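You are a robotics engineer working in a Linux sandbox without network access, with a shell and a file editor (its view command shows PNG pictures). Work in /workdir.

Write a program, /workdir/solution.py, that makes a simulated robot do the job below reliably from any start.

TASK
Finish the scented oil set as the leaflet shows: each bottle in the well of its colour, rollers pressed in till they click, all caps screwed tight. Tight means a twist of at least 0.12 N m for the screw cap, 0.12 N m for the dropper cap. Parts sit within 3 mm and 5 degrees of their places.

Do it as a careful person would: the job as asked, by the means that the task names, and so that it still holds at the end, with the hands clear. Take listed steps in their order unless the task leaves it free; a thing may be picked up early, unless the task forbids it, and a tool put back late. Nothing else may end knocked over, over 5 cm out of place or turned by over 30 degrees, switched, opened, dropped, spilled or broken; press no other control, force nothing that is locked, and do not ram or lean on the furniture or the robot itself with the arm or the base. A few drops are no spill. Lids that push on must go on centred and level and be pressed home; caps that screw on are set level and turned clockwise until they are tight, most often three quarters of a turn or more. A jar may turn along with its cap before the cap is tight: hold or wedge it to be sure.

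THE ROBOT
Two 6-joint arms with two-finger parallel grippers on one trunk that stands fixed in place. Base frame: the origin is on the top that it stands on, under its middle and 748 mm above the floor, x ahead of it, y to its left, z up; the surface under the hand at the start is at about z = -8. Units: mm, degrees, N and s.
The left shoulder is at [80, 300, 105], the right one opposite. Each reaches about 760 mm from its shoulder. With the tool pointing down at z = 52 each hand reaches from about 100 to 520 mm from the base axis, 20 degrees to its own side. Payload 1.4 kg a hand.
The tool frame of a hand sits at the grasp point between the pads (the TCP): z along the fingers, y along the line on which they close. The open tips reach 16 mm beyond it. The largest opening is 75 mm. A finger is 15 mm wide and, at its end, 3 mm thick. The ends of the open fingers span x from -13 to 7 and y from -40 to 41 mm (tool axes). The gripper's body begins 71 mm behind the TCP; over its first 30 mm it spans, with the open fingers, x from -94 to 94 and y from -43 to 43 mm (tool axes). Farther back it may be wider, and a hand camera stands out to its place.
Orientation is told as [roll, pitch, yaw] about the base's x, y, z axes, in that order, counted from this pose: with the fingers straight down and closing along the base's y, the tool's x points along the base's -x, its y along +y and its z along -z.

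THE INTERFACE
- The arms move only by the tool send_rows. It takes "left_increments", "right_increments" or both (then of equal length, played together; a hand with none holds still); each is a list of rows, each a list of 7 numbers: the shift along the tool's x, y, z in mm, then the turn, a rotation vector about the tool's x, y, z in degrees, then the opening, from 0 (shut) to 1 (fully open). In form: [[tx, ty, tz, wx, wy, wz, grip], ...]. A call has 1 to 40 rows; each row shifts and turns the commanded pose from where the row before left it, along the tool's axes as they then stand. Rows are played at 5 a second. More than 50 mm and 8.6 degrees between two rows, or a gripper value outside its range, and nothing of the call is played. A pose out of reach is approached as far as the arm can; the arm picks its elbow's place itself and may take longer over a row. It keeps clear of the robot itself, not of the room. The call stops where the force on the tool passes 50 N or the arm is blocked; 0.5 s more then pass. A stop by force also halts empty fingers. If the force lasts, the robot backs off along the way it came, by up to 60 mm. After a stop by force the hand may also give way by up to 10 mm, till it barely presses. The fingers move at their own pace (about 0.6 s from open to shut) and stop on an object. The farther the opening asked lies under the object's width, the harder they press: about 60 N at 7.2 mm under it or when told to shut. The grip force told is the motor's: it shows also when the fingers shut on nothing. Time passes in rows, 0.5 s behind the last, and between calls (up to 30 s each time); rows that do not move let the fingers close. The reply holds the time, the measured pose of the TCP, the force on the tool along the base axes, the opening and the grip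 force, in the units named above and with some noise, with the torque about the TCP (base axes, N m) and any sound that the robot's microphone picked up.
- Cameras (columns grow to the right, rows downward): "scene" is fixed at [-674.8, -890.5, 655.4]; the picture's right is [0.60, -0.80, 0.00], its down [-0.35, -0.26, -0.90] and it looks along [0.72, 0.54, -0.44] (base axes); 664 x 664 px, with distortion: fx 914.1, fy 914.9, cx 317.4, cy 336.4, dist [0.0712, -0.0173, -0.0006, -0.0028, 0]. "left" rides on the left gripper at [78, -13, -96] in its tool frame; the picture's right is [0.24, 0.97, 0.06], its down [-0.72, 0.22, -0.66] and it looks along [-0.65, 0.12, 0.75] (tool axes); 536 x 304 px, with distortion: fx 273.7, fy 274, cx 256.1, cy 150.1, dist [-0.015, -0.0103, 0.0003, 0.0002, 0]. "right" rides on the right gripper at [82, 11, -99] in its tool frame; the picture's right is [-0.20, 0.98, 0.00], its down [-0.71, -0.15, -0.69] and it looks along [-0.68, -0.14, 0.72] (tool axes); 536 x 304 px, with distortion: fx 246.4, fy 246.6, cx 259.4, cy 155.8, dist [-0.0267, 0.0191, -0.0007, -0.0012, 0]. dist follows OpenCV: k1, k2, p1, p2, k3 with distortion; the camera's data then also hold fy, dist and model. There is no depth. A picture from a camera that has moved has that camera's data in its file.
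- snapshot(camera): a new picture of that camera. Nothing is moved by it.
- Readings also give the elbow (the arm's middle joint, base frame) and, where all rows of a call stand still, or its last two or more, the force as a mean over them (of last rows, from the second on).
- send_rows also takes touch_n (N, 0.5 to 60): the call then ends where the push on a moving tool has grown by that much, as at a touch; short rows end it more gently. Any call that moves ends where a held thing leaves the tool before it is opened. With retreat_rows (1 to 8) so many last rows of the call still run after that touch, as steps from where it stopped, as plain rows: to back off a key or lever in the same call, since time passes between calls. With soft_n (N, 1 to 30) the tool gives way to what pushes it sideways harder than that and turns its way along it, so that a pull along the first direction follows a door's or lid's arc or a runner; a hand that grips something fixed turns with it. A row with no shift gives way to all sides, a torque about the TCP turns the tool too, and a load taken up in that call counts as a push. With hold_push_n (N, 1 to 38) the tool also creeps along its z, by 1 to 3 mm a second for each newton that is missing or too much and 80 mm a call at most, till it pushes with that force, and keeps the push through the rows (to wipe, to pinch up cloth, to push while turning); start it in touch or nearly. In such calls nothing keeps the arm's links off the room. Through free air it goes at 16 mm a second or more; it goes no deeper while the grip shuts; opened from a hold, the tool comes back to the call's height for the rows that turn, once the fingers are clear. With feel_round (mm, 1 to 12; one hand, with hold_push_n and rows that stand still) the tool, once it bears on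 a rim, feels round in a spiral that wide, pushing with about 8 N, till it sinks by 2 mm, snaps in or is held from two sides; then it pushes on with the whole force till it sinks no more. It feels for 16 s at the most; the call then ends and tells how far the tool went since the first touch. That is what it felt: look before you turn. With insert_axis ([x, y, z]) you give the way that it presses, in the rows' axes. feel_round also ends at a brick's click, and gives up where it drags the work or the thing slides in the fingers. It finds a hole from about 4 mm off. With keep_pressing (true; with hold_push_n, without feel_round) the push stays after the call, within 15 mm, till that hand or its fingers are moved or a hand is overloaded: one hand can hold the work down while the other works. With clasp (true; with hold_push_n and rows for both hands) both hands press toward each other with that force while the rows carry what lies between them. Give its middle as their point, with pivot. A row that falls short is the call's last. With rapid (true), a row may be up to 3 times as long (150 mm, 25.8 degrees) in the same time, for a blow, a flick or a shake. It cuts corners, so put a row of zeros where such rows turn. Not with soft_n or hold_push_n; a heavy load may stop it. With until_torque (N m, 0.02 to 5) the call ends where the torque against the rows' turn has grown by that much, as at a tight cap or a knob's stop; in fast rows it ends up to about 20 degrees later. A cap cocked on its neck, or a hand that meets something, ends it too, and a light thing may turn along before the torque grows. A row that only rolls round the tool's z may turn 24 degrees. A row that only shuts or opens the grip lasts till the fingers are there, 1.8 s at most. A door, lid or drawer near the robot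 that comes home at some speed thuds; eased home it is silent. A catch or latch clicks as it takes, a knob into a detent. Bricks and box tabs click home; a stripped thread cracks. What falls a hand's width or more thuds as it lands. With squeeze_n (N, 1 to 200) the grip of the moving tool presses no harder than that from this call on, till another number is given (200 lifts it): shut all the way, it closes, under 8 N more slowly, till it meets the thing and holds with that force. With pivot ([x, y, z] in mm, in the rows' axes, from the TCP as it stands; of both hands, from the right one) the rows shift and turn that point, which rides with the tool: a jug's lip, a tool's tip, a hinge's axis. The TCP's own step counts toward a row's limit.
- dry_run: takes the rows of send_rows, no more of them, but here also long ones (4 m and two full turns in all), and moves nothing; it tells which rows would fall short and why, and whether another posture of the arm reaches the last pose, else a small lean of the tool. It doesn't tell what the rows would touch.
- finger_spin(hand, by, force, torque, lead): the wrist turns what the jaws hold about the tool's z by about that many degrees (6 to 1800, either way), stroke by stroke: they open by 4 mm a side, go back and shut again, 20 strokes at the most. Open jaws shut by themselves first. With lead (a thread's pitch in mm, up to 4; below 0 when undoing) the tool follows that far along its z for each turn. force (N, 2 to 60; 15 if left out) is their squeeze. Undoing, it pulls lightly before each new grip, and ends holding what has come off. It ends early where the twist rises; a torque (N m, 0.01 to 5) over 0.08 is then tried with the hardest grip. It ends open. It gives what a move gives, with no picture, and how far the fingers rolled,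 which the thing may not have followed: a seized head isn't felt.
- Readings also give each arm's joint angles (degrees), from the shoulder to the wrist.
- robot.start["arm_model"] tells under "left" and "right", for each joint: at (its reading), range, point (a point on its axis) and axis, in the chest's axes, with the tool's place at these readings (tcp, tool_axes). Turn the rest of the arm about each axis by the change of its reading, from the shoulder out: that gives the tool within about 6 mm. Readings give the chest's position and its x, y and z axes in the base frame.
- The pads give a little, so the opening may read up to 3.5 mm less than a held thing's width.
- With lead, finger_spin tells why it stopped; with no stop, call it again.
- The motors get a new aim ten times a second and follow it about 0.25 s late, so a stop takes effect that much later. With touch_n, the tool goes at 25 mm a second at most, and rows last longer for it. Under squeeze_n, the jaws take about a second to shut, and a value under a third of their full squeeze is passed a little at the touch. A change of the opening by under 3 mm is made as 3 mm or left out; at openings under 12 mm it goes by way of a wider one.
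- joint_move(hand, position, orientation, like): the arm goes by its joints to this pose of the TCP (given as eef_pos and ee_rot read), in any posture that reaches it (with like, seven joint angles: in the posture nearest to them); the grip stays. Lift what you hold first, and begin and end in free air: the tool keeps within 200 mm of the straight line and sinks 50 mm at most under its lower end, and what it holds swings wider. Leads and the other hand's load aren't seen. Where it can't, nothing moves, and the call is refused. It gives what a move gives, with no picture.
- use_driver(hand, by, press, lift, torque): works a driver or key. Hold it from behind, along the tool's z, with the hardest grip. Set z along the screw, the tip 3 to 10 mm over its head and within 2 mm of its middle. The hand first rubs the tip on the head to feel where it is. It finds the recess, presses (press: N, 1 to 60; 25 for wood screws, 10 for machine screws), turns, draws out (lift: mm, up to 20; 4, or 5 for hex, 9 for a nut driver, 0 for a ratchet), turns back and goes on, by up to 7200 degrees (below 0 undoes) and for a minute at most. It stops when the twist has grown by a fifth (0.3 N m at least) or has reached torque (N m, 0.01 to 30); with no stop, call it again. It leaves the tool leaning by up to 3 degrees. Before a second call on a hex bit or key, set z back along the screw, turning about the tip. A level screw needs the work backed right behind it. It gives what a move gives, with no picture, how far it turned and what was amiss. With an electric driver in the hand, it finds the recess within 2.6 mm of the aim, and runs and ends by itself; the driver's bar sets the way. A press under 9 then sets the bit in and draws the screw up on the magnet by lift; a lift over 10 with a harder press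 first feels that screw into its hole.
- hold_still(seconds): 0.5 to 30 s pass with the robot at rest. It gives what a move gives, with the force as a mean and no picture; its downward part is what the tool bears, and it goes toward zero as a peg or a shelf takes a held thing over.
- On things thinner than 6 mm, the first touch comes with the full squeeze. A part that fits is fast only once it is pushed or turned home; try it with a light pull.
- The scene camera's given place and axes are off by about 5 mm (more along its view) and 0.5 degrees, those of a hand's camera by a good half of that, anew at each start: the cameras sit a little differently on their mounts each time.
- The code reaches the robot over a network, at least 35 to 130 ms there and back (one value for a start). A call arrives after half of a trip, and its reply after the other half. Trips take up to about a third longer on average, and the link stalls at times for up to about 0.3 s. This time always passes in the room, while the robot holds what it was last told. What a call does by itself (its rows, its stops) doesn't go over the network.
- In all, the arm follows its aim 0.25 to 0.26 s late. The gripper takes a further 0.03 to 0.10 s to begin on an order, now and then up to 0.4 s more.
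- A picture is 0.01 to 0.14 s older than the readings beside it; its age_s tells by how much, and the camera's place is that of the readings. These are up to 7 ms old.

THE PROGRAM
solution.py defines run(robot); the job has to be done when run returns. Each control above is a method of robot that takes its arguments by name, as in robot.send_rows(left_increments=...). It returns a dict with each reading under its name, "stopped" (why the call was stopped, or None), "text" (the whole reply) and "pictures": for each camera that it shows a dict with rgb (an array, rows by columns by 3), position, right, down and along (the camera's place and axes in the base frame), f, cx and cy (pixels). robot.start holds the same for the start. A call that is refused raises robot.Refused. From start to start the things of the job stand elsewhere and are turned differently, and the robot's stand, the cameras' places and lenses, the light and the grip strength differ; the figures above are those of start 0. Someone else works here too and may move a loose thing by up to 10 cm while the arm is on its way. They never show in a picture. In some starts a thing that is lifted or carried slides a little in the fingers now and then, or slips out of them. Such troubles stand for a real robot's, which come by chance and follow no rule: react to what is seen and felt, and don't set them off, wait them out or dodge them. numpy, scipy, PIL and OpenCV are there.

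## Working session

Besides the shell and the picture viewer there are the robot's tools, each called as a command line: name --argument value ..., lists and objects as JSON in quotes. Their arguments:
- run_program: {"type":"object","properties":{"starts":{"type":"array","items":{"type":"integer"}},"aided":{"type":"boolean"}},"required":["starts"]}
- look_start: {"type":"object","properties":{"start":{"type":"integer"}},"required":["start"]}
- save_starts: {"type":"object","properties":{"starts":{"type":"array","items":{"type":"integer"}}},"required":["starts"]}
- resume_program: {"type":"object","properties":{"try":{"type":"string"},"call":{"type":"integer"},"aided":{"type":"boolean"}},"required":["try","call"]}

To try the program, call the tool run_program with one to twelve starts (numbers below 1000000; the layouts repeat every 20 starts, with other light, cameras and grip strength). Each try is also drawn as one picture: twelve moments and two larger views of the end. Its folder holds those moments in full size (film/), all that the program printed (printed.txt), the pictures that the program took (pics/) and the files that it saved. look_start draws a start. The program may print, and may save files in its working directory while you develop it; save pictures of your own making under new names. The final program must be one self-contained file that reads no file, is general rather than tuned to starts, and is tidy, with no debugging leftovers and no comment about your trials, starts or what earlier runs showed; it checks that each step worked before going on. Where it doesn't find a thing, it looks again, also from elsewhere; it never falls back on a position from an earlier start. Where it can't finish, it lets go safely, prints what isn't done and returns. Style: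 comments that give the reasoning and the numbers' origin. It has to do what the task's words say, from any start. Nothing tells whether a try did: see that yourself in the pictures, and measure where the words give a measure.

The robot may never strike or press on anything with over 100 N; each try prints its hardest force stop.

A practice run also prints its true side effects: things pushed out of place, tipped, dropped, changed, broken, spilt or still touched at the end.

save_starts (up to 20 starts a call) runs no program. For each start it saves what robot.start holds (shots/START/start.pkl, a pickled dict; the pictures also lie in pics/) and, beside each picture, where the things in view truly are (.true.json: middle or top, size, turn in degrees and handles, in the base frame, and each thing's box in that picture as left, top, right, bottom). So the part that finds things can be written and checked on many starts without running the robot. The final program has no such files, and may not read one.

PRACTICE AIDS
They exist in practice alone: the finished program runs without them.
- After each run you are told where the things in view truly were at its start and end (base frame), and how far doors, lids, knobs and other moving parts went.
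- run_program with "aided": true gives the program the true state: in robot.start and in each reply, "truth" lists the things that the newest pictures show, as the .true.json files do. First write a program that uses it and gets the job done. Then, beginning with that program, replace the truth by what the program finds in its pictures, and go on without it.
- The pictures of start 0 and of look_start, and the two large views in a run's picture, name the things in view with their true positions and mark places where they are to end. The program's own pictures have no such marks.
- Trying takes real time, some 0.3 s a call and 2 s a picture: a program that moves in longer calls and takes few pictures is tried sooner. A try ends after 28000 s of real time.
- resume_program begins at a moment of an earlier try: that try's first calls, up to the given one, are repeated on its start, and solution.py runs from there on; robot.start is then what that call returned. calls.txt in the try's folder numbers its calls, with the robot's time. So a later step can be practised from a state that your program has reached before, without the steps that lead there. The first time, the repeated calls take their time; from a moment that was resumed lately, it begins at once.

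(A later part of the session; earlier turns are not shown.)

```bash
cd /workdir && cat src/i_skill.py src/j_fasten.py
```

```text
# ----------------------------------------------------------------------------------------
# Taking things and putting them down.
# ----------------------------------------------------------------------------------------
CARRY_SQUEEZE = 25  # N
# How well the pose of a thing is known between the pads, and on a bottle.
IN_HAND, ON_BOTTLE = [1.2, 0.25, 1.2, 0.7, 1.5, 0.7], [0.6, 0.6, 2, 0, 0, 0]
# Where a thing goes: a pose in its host's axes, and the height over it at which the two meet.
Seat = collections.namedtuple("Seat", "host offset entry")


class Lost(Setback):
    """A thing isn't where it was: it has been moved, or it has slipped from the fingers."""

    def __init__(self, thing):
        super().__init__(f"the {thing.kind} isn't where it was")
        self.thing = thing


def seat_pose(world, seat):
    return world.pose(seat.host) @ seat.offset


def table_seat(world, rack, pose):
    return Seat(rack, inv(world.pose(rack)) @ pose, 0)


def still_there(world, view, thing):
    """Check on a loose thing, which may have rolled or been nudged a little."""
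    world.put(thing, world.pose(thing), thing.spread)
    score = track(world, view, thing)
    if score and score > SEEN and swap_ends(world, [view], thing):
        raise Setback("the cap lies the other way round")
    if score is None or score > SEEN:
        return True
    poses = variants(thing.kind, world.sized(world.pose(thing)), np.arange(-20, 21, 5))
    found = best_pose([view], thing.kind, poses, world.bodies([thing]), 10, 1.0)
    log("  again", found.score, (found.pose - poses[4])[:3, 3])  # DEV
    if found.score > FOUND:
        world.put(thing, rigid(found.pose), thing.spread)
    return found.score > SEEN


def approach(rig, thing, hold, loose=False):
    """Bring the open fingers down round a thing, with a look at it at every stage."""
    world, hand = rig.world, hold.hand

    def tool(height):
        return shift(z=height) @ world.pose(thing) @ hold.spin @ inv(hold.grip.held)

    top = apply(world.sized(world.pose(thing)), thing.shape.bounds.corners)[:, 2].max()
    clear = top - apply(tool(0), TIP_MIDDLE)[2] + 9
    rig.park(OTHER[hand])
    rig.go(hand, rig.nearest_posture(hand, tool(clear + 25)))
    rig.arms[hand].grip(hold.grip.opening)
    rig.arms[hand].at_work = True
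    for height in (clear, 0):
        view = observe(rig, hand)
        if not loose:
            track(world, view, thing)
        elif not still_there(world, view, thing):
            raise Lost(thing)
        if not height:
            rig.settle(hand, tool(clear), (1.5, 1.5, 3, 2, 2, 2), TIP_MIDDLE)
        rig.slide(hand, tool(height + 1.5), 5)
    track(world, observe(rig, hand), thing)
    rig.settle(hand, tool(0), (0.9, 0.9, 0.8, 2, 2, 2), TIP_MIDDLE)
    if norm(rig.miss(hand, tool(0), TIP_MIDDLE)[:3]) > 3.5:  # a finger has landed on something
        raise Lost(thing)


def check_held(rig, thing, hold):
    least = hold.grip.width - 5 if hold.grip.firm else 3  # the pads give a little
    if not least < rig.arms[hold.hand].width < hold.grip.width + 2:
        raise Lost(thing)


def close_on(rig, thing, hold, squeeze):
    rig.arms[hold.hand].grip(0, squeeze_n=squeeze)
    check_held(rig, thing, hold)


def pick_up(rig, thing, hold):
    world, hand = rig.world, hold.hand
    approach(rig, thing, hold, loose=True)
    close_on(rig, thing, hold, CARRY_SQUEEZE)
    log("gripped", rig.arms[hand].width, hold.grip.width)  # DEV
    # The pads centre and square the thing. In their own plane it stays as it was.
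    pads = shift(*TIP_MIDDLE)
    off = as_six(inv(world.tool(hand) @ pads) @ world.pose(thing) @ hold.spin @ inv(hold.grip.held) @ pads)
    held = pads @ nudge(off * [1, 0, 1, 0, 1, 0]) @ inv(pads) @ hold.grip.held
    world.put(thing, held, IN_HAND, hand)
    rig.lift(hand, RISE + 20)


def watch(rig, hand, point, slants, sides=()):
    """Bring the other camera to where it sees a point at this hand, best along the line on which
    the jaws close: it then shows just what the hand's own camera can't tell. `sides` are the
    places from which it has looked before."""
    world, other = rig.world, OTHER[hand]
    q, eyes = rig.viewpoints(other, point, [180, 200, 230, 280, 340, 420, 520], slants)
    bodies = world.bodies([thing for thing in world.known() if thing.carrier or norm((world.middle(thing) - point)[:2]) < 12])
    spots = point + circle(7, 0, 6)
    shown = np.mean([~hidden(spot, eyes, bodies + world.gripper(hand), 0) for spot in spots], 0)
    sight = np.abs(unit(eyes - point) @ world.tool(hand)[:3, 1])
    unlike = np.min([angle_between(eyes - point, side - point) for side in sides] + [30 + 0 * shown], 0)
    merits = 8 * shown + 5 * sight + unlike / 12 - norm(eyes - point) / 40 - norm(q - rig.arms[other].q) / 200
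    return rig.go_to_best(other, q, merits)


def find_in_hand(world, views, thing, swing, reach, sure):
    """Search for a held thing, which may have slid and swung between the pads. Where it fits
    much better elsewhere, start afresh on it there. Returns how well it fits."""
    tool, others = world.tool(thing.carrier), world.bodies([thing])
    pads, pose = tool @ shift(z=10), world.sized(world.pose(thing))
    stayed, slid = (match(views, thing.shape, pads @ turn("y", np.arange(-swing, swing + 1, 3)) @ inv(pads) @ pose,
                          others, reach, 0.75, tool[:3, [0, 2]].T) for swing, reach in ((3, 1.5), (swing, reach)))
    log("  inhand", stayed.score, slid.score, as_six(inv(pads) @ rigid(slid.pose) @ inv(rigid(pose)) @ pads)[[0, 2, 4]])  # DEV
    if slid.score > max(1.2 * stayed.score, sure):
        world.put(thing, inv(tool) @ rigid(slid.pose), IN_HAND, thing.carrier)
    return slid.score


def inspect(rig, thing):
    """Show a held part to the other camera, over bare table, to see how it sits between the pads."""
    world, hand, views, places = rig.world, thing.carrier, [], []
    x, y, lean, roll = grid(np.arange(180, 381, 40), SIDE[hand] * np.arange(-140, 101, 40), [45, 55], [90, -90])
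    tools = shift(x, y, 125)
    tools = tools @ turn("z", heading(tools[:, :3, 3] - shoulder(hand))) @ turn("y", -lean) @ turn("z", roll) @ DOWN
    behind = tools[:, :3, 3] - np.array([80, 125])[:, None, None] * tools[:, :3, 1] / tools[:, 2:3, 1]
    q = world.joints(hand, tools)
    merits = (room_at(behind, world.bodies([thing]), 70).min(0) / 25 + lean / 15 - np.hypot(x - 240, y) / 80
              - norm(q - rig.arms[hand].q) / 150)
    rig.park(OTHER[hand])
    if not rig.go_to_best(hand, q, np.where(joint_room(q) > 3, merits, -np.inf)):
        return
    while len(views) < 3 and watch(rig, hand, apply(world.tool(hand), 26 * Z), [10, 25, 40, 55], [view.eye for view in views]):
        views.append(rig.look(OTHER[hand]))
        world.fit_fingers(views[-1], hand)
        places.append(inv(world.tool(hand)) @ views[-1].pose)
    for view, place in zip(views, places):  # as each stood to the fingers
        view.pose, view.hands = world.tool(hand) @ place, world.gripper(hand)
    world.put(thing, world.own_pose(thing), IN_HAND, hand)
    find_in_hand(world, views + [own := rig.look(hand)], thing, 42, 12, SEEN)
    swap_ends(world, views + [own], thing)
    for view in [own] + views[::-1]:
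        if view is own or world.fit_fingers(view, hand):
            track(world, view, thing)
    rig.catch_up()
    rig.park(OTHER[hand])


def line_up(rig, thing, hold, seat, cameras):
    """Hold a thing just over its seat, as the cameras see the two."""
    world, hand = rig.world, hold.hand
    for round_ in range(3):
        views, scores = [observe(rig, camera) for camera in cameras], []
        for view in views:
            world.enter(view)
            if seat.host.kind != "rack":
                scores.append(track(world, view, seat.host))
            if view.hand != hand:
                world.fit_fingers(view, hand)
        if max((score for score in scores if score is not None), default=1) < SEEN / 2:
            raise Lost(seat.host)
        # From afar, a roller is too faint to tell from what is behind it.
        views = [view for view in views if thing.kind != "roller" or norm(view.eye - world.middle(thing)) < 300]
        if not round_:
            find_in_hand(world, views, thing, *((9, 6) if thing.kind == "roller" else (24, 12)), FOUND)
        for view in views:
            world.enter(view)
            track(world, view, thing)
        tool = shift(z=seat.entry + 4) @ seat_pose(world, seat) @ hold.spin @ inv(world.own_pose(thing))
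        if rig.clearance(hand, rig.nearest_posture(hand, tool)[None], without=[thing], table=-4) < 0:
            raise Setback(f"the {thing.kind} has slid in the fingers")
        if rig.settle(hand, tool, (1.5, 1.5, 2, 1.5, 1.5, 1.2), foot_of(world, thing)):
            break
        cameras = cameras[:1]


def foot_of(world, thing):
    """A held thing's lower end, in the tool's axes."""
    return apply(world.own_pose(thing), world.scale * thing.shape.bounds.corners[:, 2].min() * Z)


def height_over(world, thing, seat):
    return world.pose(thing)[2, 3] - seat_pose(world, seat)[2, 3]


def lower(rig, thing, hold, seat):
    """Lower a held thing till it bears. Just over the opening it goes on only when it is centred.
    Returns its height over the seat."""
    world, hand, foot = rig.world, hold.hand, foot_of(rig.world, thing)
    seated = seat_pose(world, seat) @ hold.spin @ inv(world.own_pose(thing))
    target, leeway = height_over(world, thing, seat), 0.4
    if target < seat.entry - 1:
        seated = shift(*-rig.miss(hand, seated, foot)[:2]) @ seated
    while target > -9 and (height := height_over(world, thing, seat)) < target + 4:
        if height < seat.entry - 2.5:
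            target -= 3
        elif height < seat.entry - 0.5 or norm(rig.miss(hand, seated, foot)[:2]) < leeway + max(height - seat.entry - 2, 0):
            target -= 1.2
        else:
            leeway += 0.06
        rig.steer(hand, shift(z=target) @ seated, (0.35, 0.35, 0.6, 0.8, 0.8, 0.8), foot,
                  contact=rig.arms[hand].lead_for(3 * Z, foot) * (height < seat.entry + 2))
        log("  lower", target, height_over(world, thing, seat), rig.miss(hand, seated, foot)[[0, 1, 3, 4, 5]], rig.arms[hand].sounds)  # DEV
    return height_over(world, thing, seat)


def tap_round(rig, thing, hold, seat):
    """A thing bears on the rim: tap it down at places ever farther out, each time with a little
    sideways rub, till it sinks. The fits leave less play than the cameras can resolve."""
    world, arm, foot = rig.world, rig.arms[hold.hand], foot_of(rig.world, thing)
    seated = seat_pose(world, seat) @ hold.spin @ inv(world.own_pose(thing))
    rim = min(height_over(world, thing, seat), seat.entry + 2)
    for count in range(22):
        around = turn("z", 137.5 * count)  # the golden angle spreads them evenly
        here, there = -rig.miss(arm.hand, seated, foot)[:3] * [1, 1, 0], apply(around, 0.45 * count ** 0.5 * X)
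        rub = apply(around, 0.7 * Y)
        way = np.array([here + 2 * Z, there - rub + 2 * Z, there - rub + Z, there - rub, there - Z, there + rub - 2 * Z, there - 4 * Z])
        arm.follow(list(rig.nearest_posture(arm.hand, shift(*(way + rim * Z).T) @ seated)), contact=None, **SOFT)
        log("  tap", there[:2], height_over(world, thing, seat), -rig.miss(arm.hand, seated, foot)[:2])  # DEV
        if height_over(world, thing, seat) < rim - 1.7:
            return True
    return False


def rock(rig, thing, hold, seat):
    """A thing that has entered may jam. Rock it round its foot, with a light push."""
    world, arm, foot = rig.world, rig.arms[hold.hand], foot_of(rig.world, thing)
    seated = seat_pose(world, seat) @ hold.spin @ inv(world.own_pose(thing))
    around = turn("z", 90 * np.arange(9))
    tilts = around @ turn("x", [1, 1.5, 2, 2.5, 3, 3.5, 3.5, 3.5, 0]) @ inv(around)
    tools = shift(*apply(world.tool(arm.hand), foot)) @ tilts @ shift(*-apply(seated, foot)) @ seated
    arm.follow(list(rig.nearest_posture(arm.hand, tools)), push=arm.lead_for(-4 * Z, foot), contact=None, **SOFT)
    log("  rock", height_over(world, thing, seat))  # DEV


def insert(rig, thing, hold, seat):
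    """Bring a lined-up thing down into its seat. Returns whether it is in far enough to stay."""
    height = lower(rig, thing, hold, seat)
    rim = max(height, seat.entry)
    if height > seat.entry - max(2.5, seat.entry / 4):
        if not tap_round(rig, thing, hold, seat):
            return False
        height = lower(rig, thing, hold, seat)
    for _ in range(3):
        if height > 2:
            rock(rig, thing, hold, seat)
            height = lower(rig, thing, hold, seat)
    return height < min(5.5, rim - 2.2) and (thing.kind in COLOURS or height > -5)  # else it went past the neck


def put_down(rig, thing, hold, seat):
    """Line a held thing up over its seat and lower it till it bears."""
    world, hand = rig.world, hold.hand
    above = shift(z=seat.entry) @ seat_pose(world, seat) @ hold.spin @ inv(world.own_pose(thing))
    rig.park(OTHER[hand])
    rig.go(hand, rig.nearest_posture(hand, shift(z=28) @ above))
    rig.slide(hand, shift(z=13) @ above, 5)
    watched = seat.entry and watch(rig, hand, apply(world.tool(hand), foot_of(world, thing)) - 5 * Z, [40, 52, 64, 74])
    check_held(rig, thing, hold)
    line_up(rig, thing, hold, seat, [OTHER[hand], hand] if watched else [hand])
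    if not seat.entry:
        lower(rig, thing, hold, seat)
    elif not insert(rig, thing, hold, seat):
        raise Setback(f"the {thing.kind} doesn't go in")
    log("down", thing.kind, height_over(world, thing, seat))  # DEV


def relax(rig, hand):
    """Stop pressing, or the hand would spring away as it opens."""
    arm = rig.arms[hand]
    arm.send([arm.q + arm.droop], **SOFT)


def let_go(rig, hand):
    """Open as wide as there is room for, since a thing can cling to a pad, and go up."""
    world, arm, thing = rig.world, rig.arms[hand], rig.load(hand)
    relax(rig, hand)
    if thing:
        world.put(thing, world.pose(thing), ON_TABLE)
    widths = np.minimum(arm.width + np.arange(9, 46, 6), 75)
    gaps = np.array([rig.clearance(hand, arm.q[None], width)[0] for width in widths])
    arm.grip(widths[np.minimum.accumulate(gaps) >= min(gaps[0] - 0.5, 3)][-1])
    rig.lift(hand, RISE)
    arm.at_work = False




# ----------------------------------------------------------------------------------------
# Pressing and screwing, with a grip from straight above: the wrist is too soft for it aslant.
# ----------------------------------------------------------------------------------------
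FULL_SQUEEZE = 200  # N; this lifts the limit
MOST_PUSH = 42  # N: push fits take up to 32, friction takes some, and the robot stops at 50
TIGHT = 2 * 0.12  # N m: twice what is asked, as the reading scatters by 0.03
PITCH, THREAD = 2.1, 7.3  # mm that a cap sinks in one turn, and in all
SPIN_STEP = 6  # degrees a row


def stack_of(world, thing):
    """A bottle with all that is on it."""
    return [other for other in world.known() if other.kind not in ("rack", "holder")
            and norm((world.middle(other) - world.middle(thing))[:2]) < 10]


def upright_stroke(rig, thing):
    """The holds of the hand that can turn a thing farthest, clockwise as seen from above.
    Their merit is the room that the joints have left for pushing."""
    world, strokes = rig.world, []
    grip = side_grip(thing.kind, world.scale, 0, 11)
    spins = turn("z", -np.arange(0, 720, SPIN_STEP))
    tools = world.pose(thing) @ spins @ inv(grip.held)
    for hand, arm in rig.arms.items():
        upright, q = world.joints(hand, tools), rig.leaned(hand, tools)
        good = (joint_room(upright) > -4) & (joint_room(q) > 0.2) & (np.abs(q[:, 5]) < JOINT_HIGH[5] - 3)
        if good.any():
            good[good] = rig.clearance(hand, q[good], grip.opening, stack_of(world, thing)) > 6
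        merits = np.minimum(joint_room(upright), joint_room(upright + arm.lead_for(-MOST_PUSH * Z, TIP_MIDDLE, q)))
        for run in np.split(np.arange(len(good)), np.nonzero(~good)[0]):
            worth = np.sum(good[run] * np.minimum(joint_room(upright[run]) + 6, 12)) if len(run) else 0
            strokes.append((worth, [Hold(merits[k], hand, grip, spins[k]) for k in run if good[k]]))
    stroke = max(strokes, key=lambda stroke: stroke[0])[1]
    log("stroke", len(stroke), stroke and stroke[0].hand, np.round([hold.merit for hold in stroke[::6]]))  # DEV
    if len(stroke) < 5:
        raise NoWay(f"no grip from above on the {thing.kind}")
    return stroke


def press_in(rig, thing):
    """Push a roller ever harder, till it is heard to snap in."""
    world, hold = rig.world, max(upright_stroke(rig, thing), key=lambda hold: hold.merit)
    arm = rig.arms[hold.hand]
    approach(rig, thing, hold)
    close_on(rig, thing, hold, FULL_SQUEEZE)
    tool = world.tool(hold.hand)

    def push(force):
        tool[2, 3] = world.tool(hold.hand)[2, 3]
        q = rig.leaned(hold.hand, tool)
        arm.send([q + arm.droop + arm.lead_for(-force * Z, TIP_MIDDLE, q)])
        log("  press", force, rig.miss(hold.hand, tool, TIP_MIDDLE)[:2], tool[2, 3], arm.force, arm.sounds)  # DEV

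    for force in np.linspace(3, MOST_PUSH, 14):
        push(force)
        if rig.heard("snap"):
            break
    for share in (1, 0.6, 0.3, 0):  # the arm is bent, and has to straighten before it lets go
        push(share * force)
    let_go(rig, hold.hand)
    if not rig.heard("snap"):
        raise Setback("the roller didn't click")


def twist(rig, thing, hold, angles):
    """Take the hand through angles about a cap's axis, clockwise from a hold, with a light push.
    Returns the torque that is read against it."""
    world, arm = rig.world, rig.arms[hold.hand]
    tools = world.pose(thing) @ turn("z", -np.array(angles)) @ hold.spin @ inv(hold.grip.held)
    tools[:, 2, 3] = world.tool(hold.hand)[2, 3]
    path = rig.leaned(hold.hand, tools)
    arm.follow(list(path), push=arm.lead_for(-3 * Z, TIP_MIDDLE, path), contact=None)
    return arm.moment[2]


def screw_on(rig, thing, tight_height):
    """Turn a cap stroke by stroke, with a grip that slips before it can strip the thread. Once
    the torque rises, go on in small steps with the full grip. The square well holds the bottle."""
    world, stroke = rig.world, upright_stroke(rig, thing)
    hold, span = stroke[0], SPIN_STEP * (len(stroke) - 1)
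    arm, idle, torques, turned, snug_at = rig.arms[hold.hand], [0.07] * 3, [0, 0], 0, -np.inf
    approach(rig, thing, hold)
    while turned < 1.5 * 360 * THREAD / PITCH:
        angle = squeeze = 0
        while angle < span and np.mean(torques[-2:]) < TIGHT:
            snug = turned + angle < snug_at + 12
            wanted = FULL_SQUEEZE if snug or turned > 360 * THREAD / PITCH else CARRY_SQUEEZE + 5
            if squeeze < wanted:
                close_on(rig, thing, hold, squeeze := wanted)
            angles = np.minimum(angle + (np.array([2]) if snug else SPIN_STEP * np.arange(1, 5)), span)
            reading, angle = twist(rig, thing, hold, angles), angles[-1]
            torques.append(reading - np.median(idle))  # what the free cap reads is the wrist's friction
            if torques[-1] > 0.07:
                snug_at = turned + angle
            else:
                idle.append(reading)
            if snug and len(torques) > 16 and np.percentile(torques[-16:], 20) > 0.65 * TIGHT:
                torques += [TIGHT] * 2  # the pads slip, but well over what is asked
        log("  stroke", turned, angle, arm.width, np.median(idle), (100 * np.array(torques[-24:])).astype(int) if snug_at > turned else "", arm.sounds)  # DEV
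        turned += angle
        pose = world.pose(thing)
        pose[2, 3] = max(pose[2, 3] - world.scale * PITCH * angle / 360, tight_height)
        world.put(thing, pose, ON_BOTTLE)
        if np.mean(torques[-2:]) >= TIGHT:
            return let_go(rig, hold.hand)
        relax(rig, hold.hand)
        arm.grip(hold.grip.opening)
        tools = np.array([pose @ back.spin @ inv(hold.grip.held) for back in stroke[::-1]])
        arm.follow(list(rig.leaned(hold.hand, tools)))
        rig.settle(hold.hand, tools[-1], (1, 1, 1.5, 2.5, 2.5, 4), TIP_MIDDLE)
    raise Setback(f"the {thing.kind} doesn't get tight")
```

```bash
cd /workdir && cat src/h_plan.py; cat dev/go.py dev/use
```

```text
# ----------------------------------------------------------------------------------------
# Choosing grips. The small parts lie on their sides and have to end upright. The hand
# takes them leaning one way and sets them down leaning the other way.
# ----------------------------------------------------------------------------------------
# held: the thing's pose in the tool's axes. A grip that isn't firm only serves to get it into the open.
Grip = collections.namedtuple("Grip", "held width opening liking firm")
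Hold = collections.namedtuple("Hold", "merit hand grip spin")  # spin: about the thing's axis
Carry = collections.namedtuple("Carry", "merit take give thing colour spare")
GOOD_ENOUGH = 7.5  # the merit of a carry with some mm of room and some degrees for the joints
TIP_MIDDLE, TIP_HALF = (1.0, 0, D["fz"]), 4.9
# Where a thing is gripped: height on its axis, how much lower the tips reach when they
# come from above, how far past the axis when they come from the side, and the radius there.
# The first place is the best; the others are for things that are hard to get at.
GRIP_PLACES = {"roller": [(3.9, 2.7, 5.2, D["h_r"]), (3.9, 1, 2.5, D["h_r"]), (-6, -1.5, 4, D["p_r"])],
               "cap": [(19, 7, 8, D["c_r"]), (26, 3, 3, D["c_r"]), (5, 3, 3, D["c_r"])],
               "dropper": [(9, 4.5, 8.5, D["d_r"]), (9, 2, 3, D["d_r"]), (36, 4, 6, D["d_b"])],
               **dict.fromkeys(COLOURS, [(46, 8, 8, D["b_half"]), (52, 5, 4, D["b_half"]), (65, 4, 4, D["nr"] + 1)]),
               "marigold": [(49, 8, 10, D["m_half"]), (55, 5, 4, D["m_half"]), (69, 4, 4, D["nr"] + 1)]}
QUARTERS = turn("z", [0, 90, 180, 270])
RISE = 50  # mm that the hand comes straight down, and goes straight up again
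LEANS = [0, 15, 30, 40, 46, 52, 58, 64, 72, 90, 105, 120, 135, 180]


def side_grip(kind, scale, lean, slack, place=0):
    """The pads on opposite sides, with the thing's top leaning toward the camera."""
    height, lower, bite, radius = np.multiply(GRIP_PLACES[kind][place], scale)
    sine, cosine = np.sin(lean * RAD), np.cos(lean * RAD)
    past = (bite - TIP_HALF) * sine + TIP_HALF * (1 - abs(cosine)) * np.sign(sine)
    if kind == "roller" and 46 < lean < 80 and not place:  # else the slanted edges would bear on the neck
        height += 11 * np.tan((lean - 46) * RAD)
    held = shift(*TIP_MIDDLE) @ turn("y", 180 - lean) @ shift(past, 0, lower * cosine - height)
    liking = slack / 4 - abs(lean) / 40 * (kind in COLOURS) - 1.5 * place
    return Grip(held, 2 * radius, 2 * radius + slack, liking, place <= (kind in COLOURS))


def cross_grip(kind, scale, yaw, lean):
    """The pads on the two ends, or askew across the thing, for one that lies against a wall."""
    _, _, bite, radius = np.multiply(GRIP_PLACES[kind][0], scale)
    corners = scale * SHAPES[kind].bounds.corners
    if kind == "dropper":  # by its collar, where that stands out over the bulb
        corners, bite = scale * SHAPES[kind].solids[0].corners, -radius / 2
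    held = turn("z", yaw) @ turn("x", 90) @ shift(z=-scale * MIDDLE[kind])
    across = apply(held, corners)[:, 1]
    held = shift(*TIP_MIDDLE) @ turn("y", -lean) @ shift(1, -across.max() + np.ptp(across) / 2, lean / 12 - bite) @ held
    return Grip(held, np.ptp(across), np.ptp(across) + 7, -1.0 * (yaw % 180 > 0), False)


def all_grips(kind, scale):
    leans = sorted({sign * lean for lean in LEANS for sign in (1, -1)})[1:]
    grips = [side_grip(kind, scale, lean, slack) for lean in leans for slack in (11, 5)]
    grips += [side_grip(kind, scale, lean, 7, place) for lean in range(-160, 181, 20) for place in (1, 2)]
    if kind not in COLOURS:
        grips += [cross_grip(kind, scale, end + yaw, lean) for end in (0, 180) for lean in (0, 20, 35)
                  for yaw in ((0,) if kind == "dropper" else (0, -25, 25, -50, 50))]
    return {(hand, index): grip for hand in SIDE for index, grip in enumerate(grips)}


def from_above_table(rig, hand, grip, tools):
    """Which poses of the tool have the jaws about level and the whole hand over the table."""
    balls = carried(tools, rig.hand_balls(hand, grip.opening))
    return (np.abs(tools[:, 2, 1]) < 0.4) & (tools[:, 2, 2] < -0.2) & ((balls[..., 2] - balls[..., 3]).min(1) > 0.3)


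def holds(rig, thing, pose, grips, rise=RISE):
    """For each hand's grips, the best way to hold a thing at a pose and to lift it from there.
    The merit counts room for the hand and for the joints, jaws that close level, and the view."""
    world, best, aim = rig.world, {}, apply(pose, GRIP_PLACES[thing.kind][0][0] * Z)
    spins = QUARTERS if thing.kind in COLOURS else turn("z", np.arange(0, 360, 10))
    bodies, heights = world.bodies([thing]), shift(z=[0, 10, rise / 2, rise])[:, None]
    for (hand, index), grip in grips.items():
        tools = pose @ spins @ inv(grip.held)
        if not (usable := from_above_table(rig, hand, grip, tools)).any():
            continue
        tools = heights @ tools
        q = world.joints(hand, tools)
        room = np.minimum(joint_room(q[:2]).min(0), joint_room(q[2:]).min(0) + 8)
        if not (usable := usable & (room > 1)).any():
            continue
        tools, q = tools[:, usable], q[:, usable]
        gaps = rig.clearance(hand, q.reshape(-1, 6), grip.opening, [thing], table=-4).reshape(4, -1).min(0)
        if gaps.max() <= 0.8:
            continue
        # The other camera tells most if it can look along the line on which the jaws close.
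        facing = np.abs(tools[0, :, :3, 1] @ unit(shoulder(OTHER[hand]) - pose[:3, 3])) * (pose[2, 2] > 0.9)
        blind = hidden(aim, (tools[2] @ world.mount(hand))[:, :3, 3], bodies)
        merits = (2 * np.log(np.clip(gaps, 0.8, 9)) + np.minimum(room[usable], 16) / 8 - np.abs(q[0, :, 4] - 90) / 90
                  - 8 * np.abs(tools[0, :, 2, 1]) + facing - 2 * blind - 99 * (gaps <= 0.8))
        best[hand, index] = Hold(merits.max() + rig.whim(), hand, grip, spins[usable][merits.argmax()])
    return best


def best_grips(rig, found, pose):
    """The best grips of some holds, of those that also suit a thing that rests like this."""
    ranked = sorted(found.items(), key=lambda item: -item[1].merit - item[1].grip.liking)
    return dict([(key, hold.grip) for key, hold in ranked
                 if from_above_table(rig, hold.hand, hold.grip, pose @ QUARTERS @ inv(hold.grip.held)).any()][:24])


def best_carry(first, second):
    """The best grip that serves at two poses: its merit and its two holds, or None."""
    pairs = [(min(a.merit, b.merit) + (a.merit + b.merit) / 4 + a.grip.liking, a, b)
             for key, a in first.items() if (b := second.get(key))]
    return max(pairs, key=lambda pair: pair[0], default=None)


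def open_rests(world, thing, axes):
    """Sets of poses in which a thing may be put down: upright if its foot is wide, lying, or else
    with these axes, from which it will find its own rest."""
    choices = [np.eye(4)] * (thing.kind not in ("roller", "dropper")) + [turn("y", 90), axes]
    return [np.array([rigid(world.sized(np.eye(4)) @ rest) for rest in set_down(thing.kind, choice, np.arange(0, 360, 30))])
            for choice in choices]


def spare_places(rig, thing, rests, goal, *legs):
    """Poses on open table where a thing can be put down for a new grip, the likeliest first: near
    its goal, and in easy reach for the grips that bring it there and for those that take it on."""
    world = rig.world
    places = np.stack(grid(np.arange(140, 501, 36), np.arange(-576, 577, 36), [0]), 1)
    room = np.minimum(room_at(places + 10 * Z, world.bodies([thing]), 90), on_map(world.table, places) - 50)
    place, rest = grid(np.nonzero(room > (72 if thing.kind == "dropper" else 42))[0], range(len(rests)))
    poses, places = shift(*places[place].T) @ rests[rest], places[place]
    merits = room[place] / 30 - norm(places - goal[:3, 3]) / 400 - (places[:, 0] < 170) + rig.random.random(len(poses))
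    for grips, weight in zip(legs, (3, 1)):
        best = np.full(len(poses), -40.0)
        for (hand, _), grip in grips.items():
            to_tools = QUARTERS @ inv(grip.held)
            for to_tool in to_tools[from_above_table(rig, hand, grip, shift(z=8) @ rests[0] @ to_tools)]:
                best = np.maximum(best, joint_room(world.joints(hand, poses @ to_tool)))
        merits += np.minimum(best, 16) / 8 + 2 * weight * (best > 2)
    return poses[np.argsort(-merits)[:16]]


def holds_on(rig, thing):
    return holds(rig, thing, rig.world.pose(thing), all_grips(thing.kind, rig.world.scale))


def plans_via_spare(rig, thing, here, there, goal):
    """Carries from the holds here to spare places, judged also by how it goes on from those to
    the holds there, if it is to go on."""
    world, plans = rig.world, []
    tipping = {key: grip for key, grip in all_grips(thing.kind, world.scale).items()
               if grip.firm and -0.72 < grip.held[2, 2] < -0.5}  # from lying to upright
    *proper, as_it_is = open_rests(world, thing, world.pose(thing))
    for rests in (*proper, as_it_is):
        if plans and rests is as_it_is or not (bring := best_grips(rig, here, rests[0])):
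            continue
        fetch = best_grips(rig, there or {}, rests[0]) or tipping
        for pose in spare_places(rig, thing, rests, goal, bring, fetch):
            between = holds(rig, thing, pose, bring | fetch)
            if first := best_carry(here, between):
                second = first if there is None else best_carry(between, there)
                onward = second[0] if second else len(between.keys() & fetch.keys()) / 4 - 20
                plans.append(Carry(min(first[0], onward) - 2, *first[1:], thing, None, pose))
                if plans[-1].merit > GOOD_ENOUGH:
                    return plans
    return plans


def plan_aside(rig, things):
    """A carry that takes the first of these things that can be gripped out of the way, or None."""
    for thing in things:
        if plans := plans_via_spare(rig, thing, holds_on(rig, thing), None, rig.world.pose(thing)):
            return max(plans, key=lambda plan: plan.merit)
    return None


def plan_carry(rig, options, seats, loose):
    """The best carry, out of pairs of a thing and a colour's seat. Where no grip serves at both
    ends, the thing goes to a spare place; where there is no grip at all, its neighbour does."""
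    world, here, there, plans = rig.world, {}, {}, []
    for thing, colour in options:
        if thing not in here:
            here[thing] = holds_on(rig, thing)
        if colour not in there:
            firm = {key: grip for key, grip in all_grips(thing.kind, world.scale).items() if grip.firm}
            there[colour] = holds(rig, thing, seat_pose(world, seats[colour]), firm, seats[colour].entry + 25)
        if direct := best_carry(here[thing], there[colour]):
            plans.append(Carry(*direct, thing, colour, None))
    if not any(plan.merit > GOOD_ENOUGH for plan in plans):
        thing, colour = max(options, key=lambda option: (len(here[option[0]]), len(there[option[1]])))
        plans += plans_via_spare(rig, thing, here[thing], there[colour], seat_pose(world, seats[colour]))
    if not plans:
        distances = {other: min(norm(world.middle(other) - world.middle(stuck)) for stuck in here)
                     for other in loose if other not in here and other.anchor is not None}
        if aside := plan_aside(rig, [other for other in sorted(distances, key=distances.get) if distances[other] < 110]):
            return aside
        raise NoWay(f"no grip on the {options[0][0].kind}")
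    best = max(plans, key=lambda plan: plan.merit)
    log("plan", best.thing.kind, world.middle(best.thing).round(), best.merit, best.take.hand, "lean", round(np.arctan2(best[1].grip.held[0, 2], -best[1].grip.held[2, 2]) / RAD), "slack", round(best[1].grip.opening - best[1].grip.width), "w", round(best[1].grip.width), best[1].merit, best[2].merit, len(plans), best.colour or best.spare[:2, 3].round())  # DEV
    return best


def plan_delivery(rig, carry, seats, goal):
    """Where a held thing can go with the grip that it truly has: the best of the seats, or else
    the first spare place that will do. Returns the carry to there."""
    world, thing = rig.world, carry.thing
    grips = {(thing.carrier, 0): carry.take.grip._replace(held=world.own_pose(thing))}
    plans = [carry._replace(give=hold, colour=colour) for colour, seat in seats.items()
             for hold in holds(rig, thing, seat_pose(world, seat), grips, seat.entry + 25).values()]
    if plans:
        log("deliver", [(plan.colour, round(plan.give.merit)) for plan in plans])  # DEV
        return max(plans, key=lambda plan: plan.give.merit)
    spare = [] if carry.spare is None else [carry.spare]
    spare += [pose for rests in open_rests(world, thing, DOWN @ world.own_pose(thing))
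              for pose in spare_places(rig, thing, rests, goal, grips)]
    for drop, pose in itertools.product((0, 3, 8), spare):  # the fingers may stand out beyond it
        for hold in holds(rig, thing, shift(z=drop) @ pose, grips).values():
            log("deliver", drop, pose[:2, 3].round())  # DEV
            return carry._replace(give=hold, colour=None, spare=pose)
    raise NoWay(f"nowhere to put the {thing.kind}")


"""Dev wrapper: recording, log file, checkpoints."""
import sys;sys.path[:0]=['/workdir/build','/workdir/dev']
from dv import *
import core
def begin(robot,ck=None):
    r=robot if isinstance(robot,Replay) else Rec(robot);t0=time.time();live=isinstance(r,Rec)
    f=open('log.txt' if live else '/workdir/tmp/log.txt','w')
    if live: shutil.copy('/workdir/build/core.py','core_used.txt')
    def log(*a): print(r.n,*[round(float(x),2) if isinstance(x,(float,np.floating)) else x for x in a],file=f,flush=True)
    def checkpoint(obj,label=''):
        log('CHECKPOINT',label,'real',round(time.time()-t0),'cpu',round(time.process_time()))
        if live: pickle.dump(obj,open(f'ck{r.n}.pkl','wb'))
    core.log,core.checkpoint=log,checkpoint
    if ck is None: return r
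    job=pickle.load(open(ck,'rb'));rig=job.rig if hasattr(job,'rig') else job
    rig.robot=r
    for a in rig.arms.values():
        a.robot=r
        for k,v in dict(barred=[np.full(6,999.)],at_work=False,free_droop=a.droop).items(): a.__dict__.setdefault(k,v)
        if not hasattr(a,'lead_cov'): a.aim_known=True;a.friction=FRICTION.copy();a.lead_cov=np.diag([.09]*6+[.0016]*6);a.sounds=''
    rig.__dict__.setdefault('setbacks',0);job.__dict__.setdefault('carry',None)
    for t in rig.world.things: t.__dict__.setdefault('spread',ON_TABLE)
    if live: open('from.txt','w').write(ck)
    return r,job
_look=Rig.look
def look(s,hand):
    v=_look(s,hand);v.n=s.robot.n;flush(s);s.__dict__['_v']=None;PEND[:]=[v,s.world];return v
PEND=[]
def flush(s=None):
    pass
def save_view(w,v):
    if os.path.exists('rec.pkl'):
        with open('views.pkl','ab') as f: pickle.dump((v.n,{k:x for k,x in v.__dict__.items() if k not in('rgb','edge_maps','tints')},[(t.kind,w.sized(w.pose(t)),t.carrier) for t in w.known()]),f)
_enter=World.enter
def enter(w,v):
    _enter(w,v)
    if hasattr(v,'n'): save_view(w,v)
def look(s,hand):
    v=_look(s,hand);v.n=s.robot.n;save_view(s.world,v);return v
Rig.look=look;World.enter=enter
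#!/bin/sh
# use [CK [UNTIL]]
cd /workdir; ./build.sh; cp tmp/s_full.py solution.py
[ -n "$1" ] && sed -i "s|^CK=None|CK='$1.pkl'|" solution.py
[ -n "$2" ] && sed -i "s|^UNTIL=None|UNTIL='$2'|" solution.py
exit 0
```

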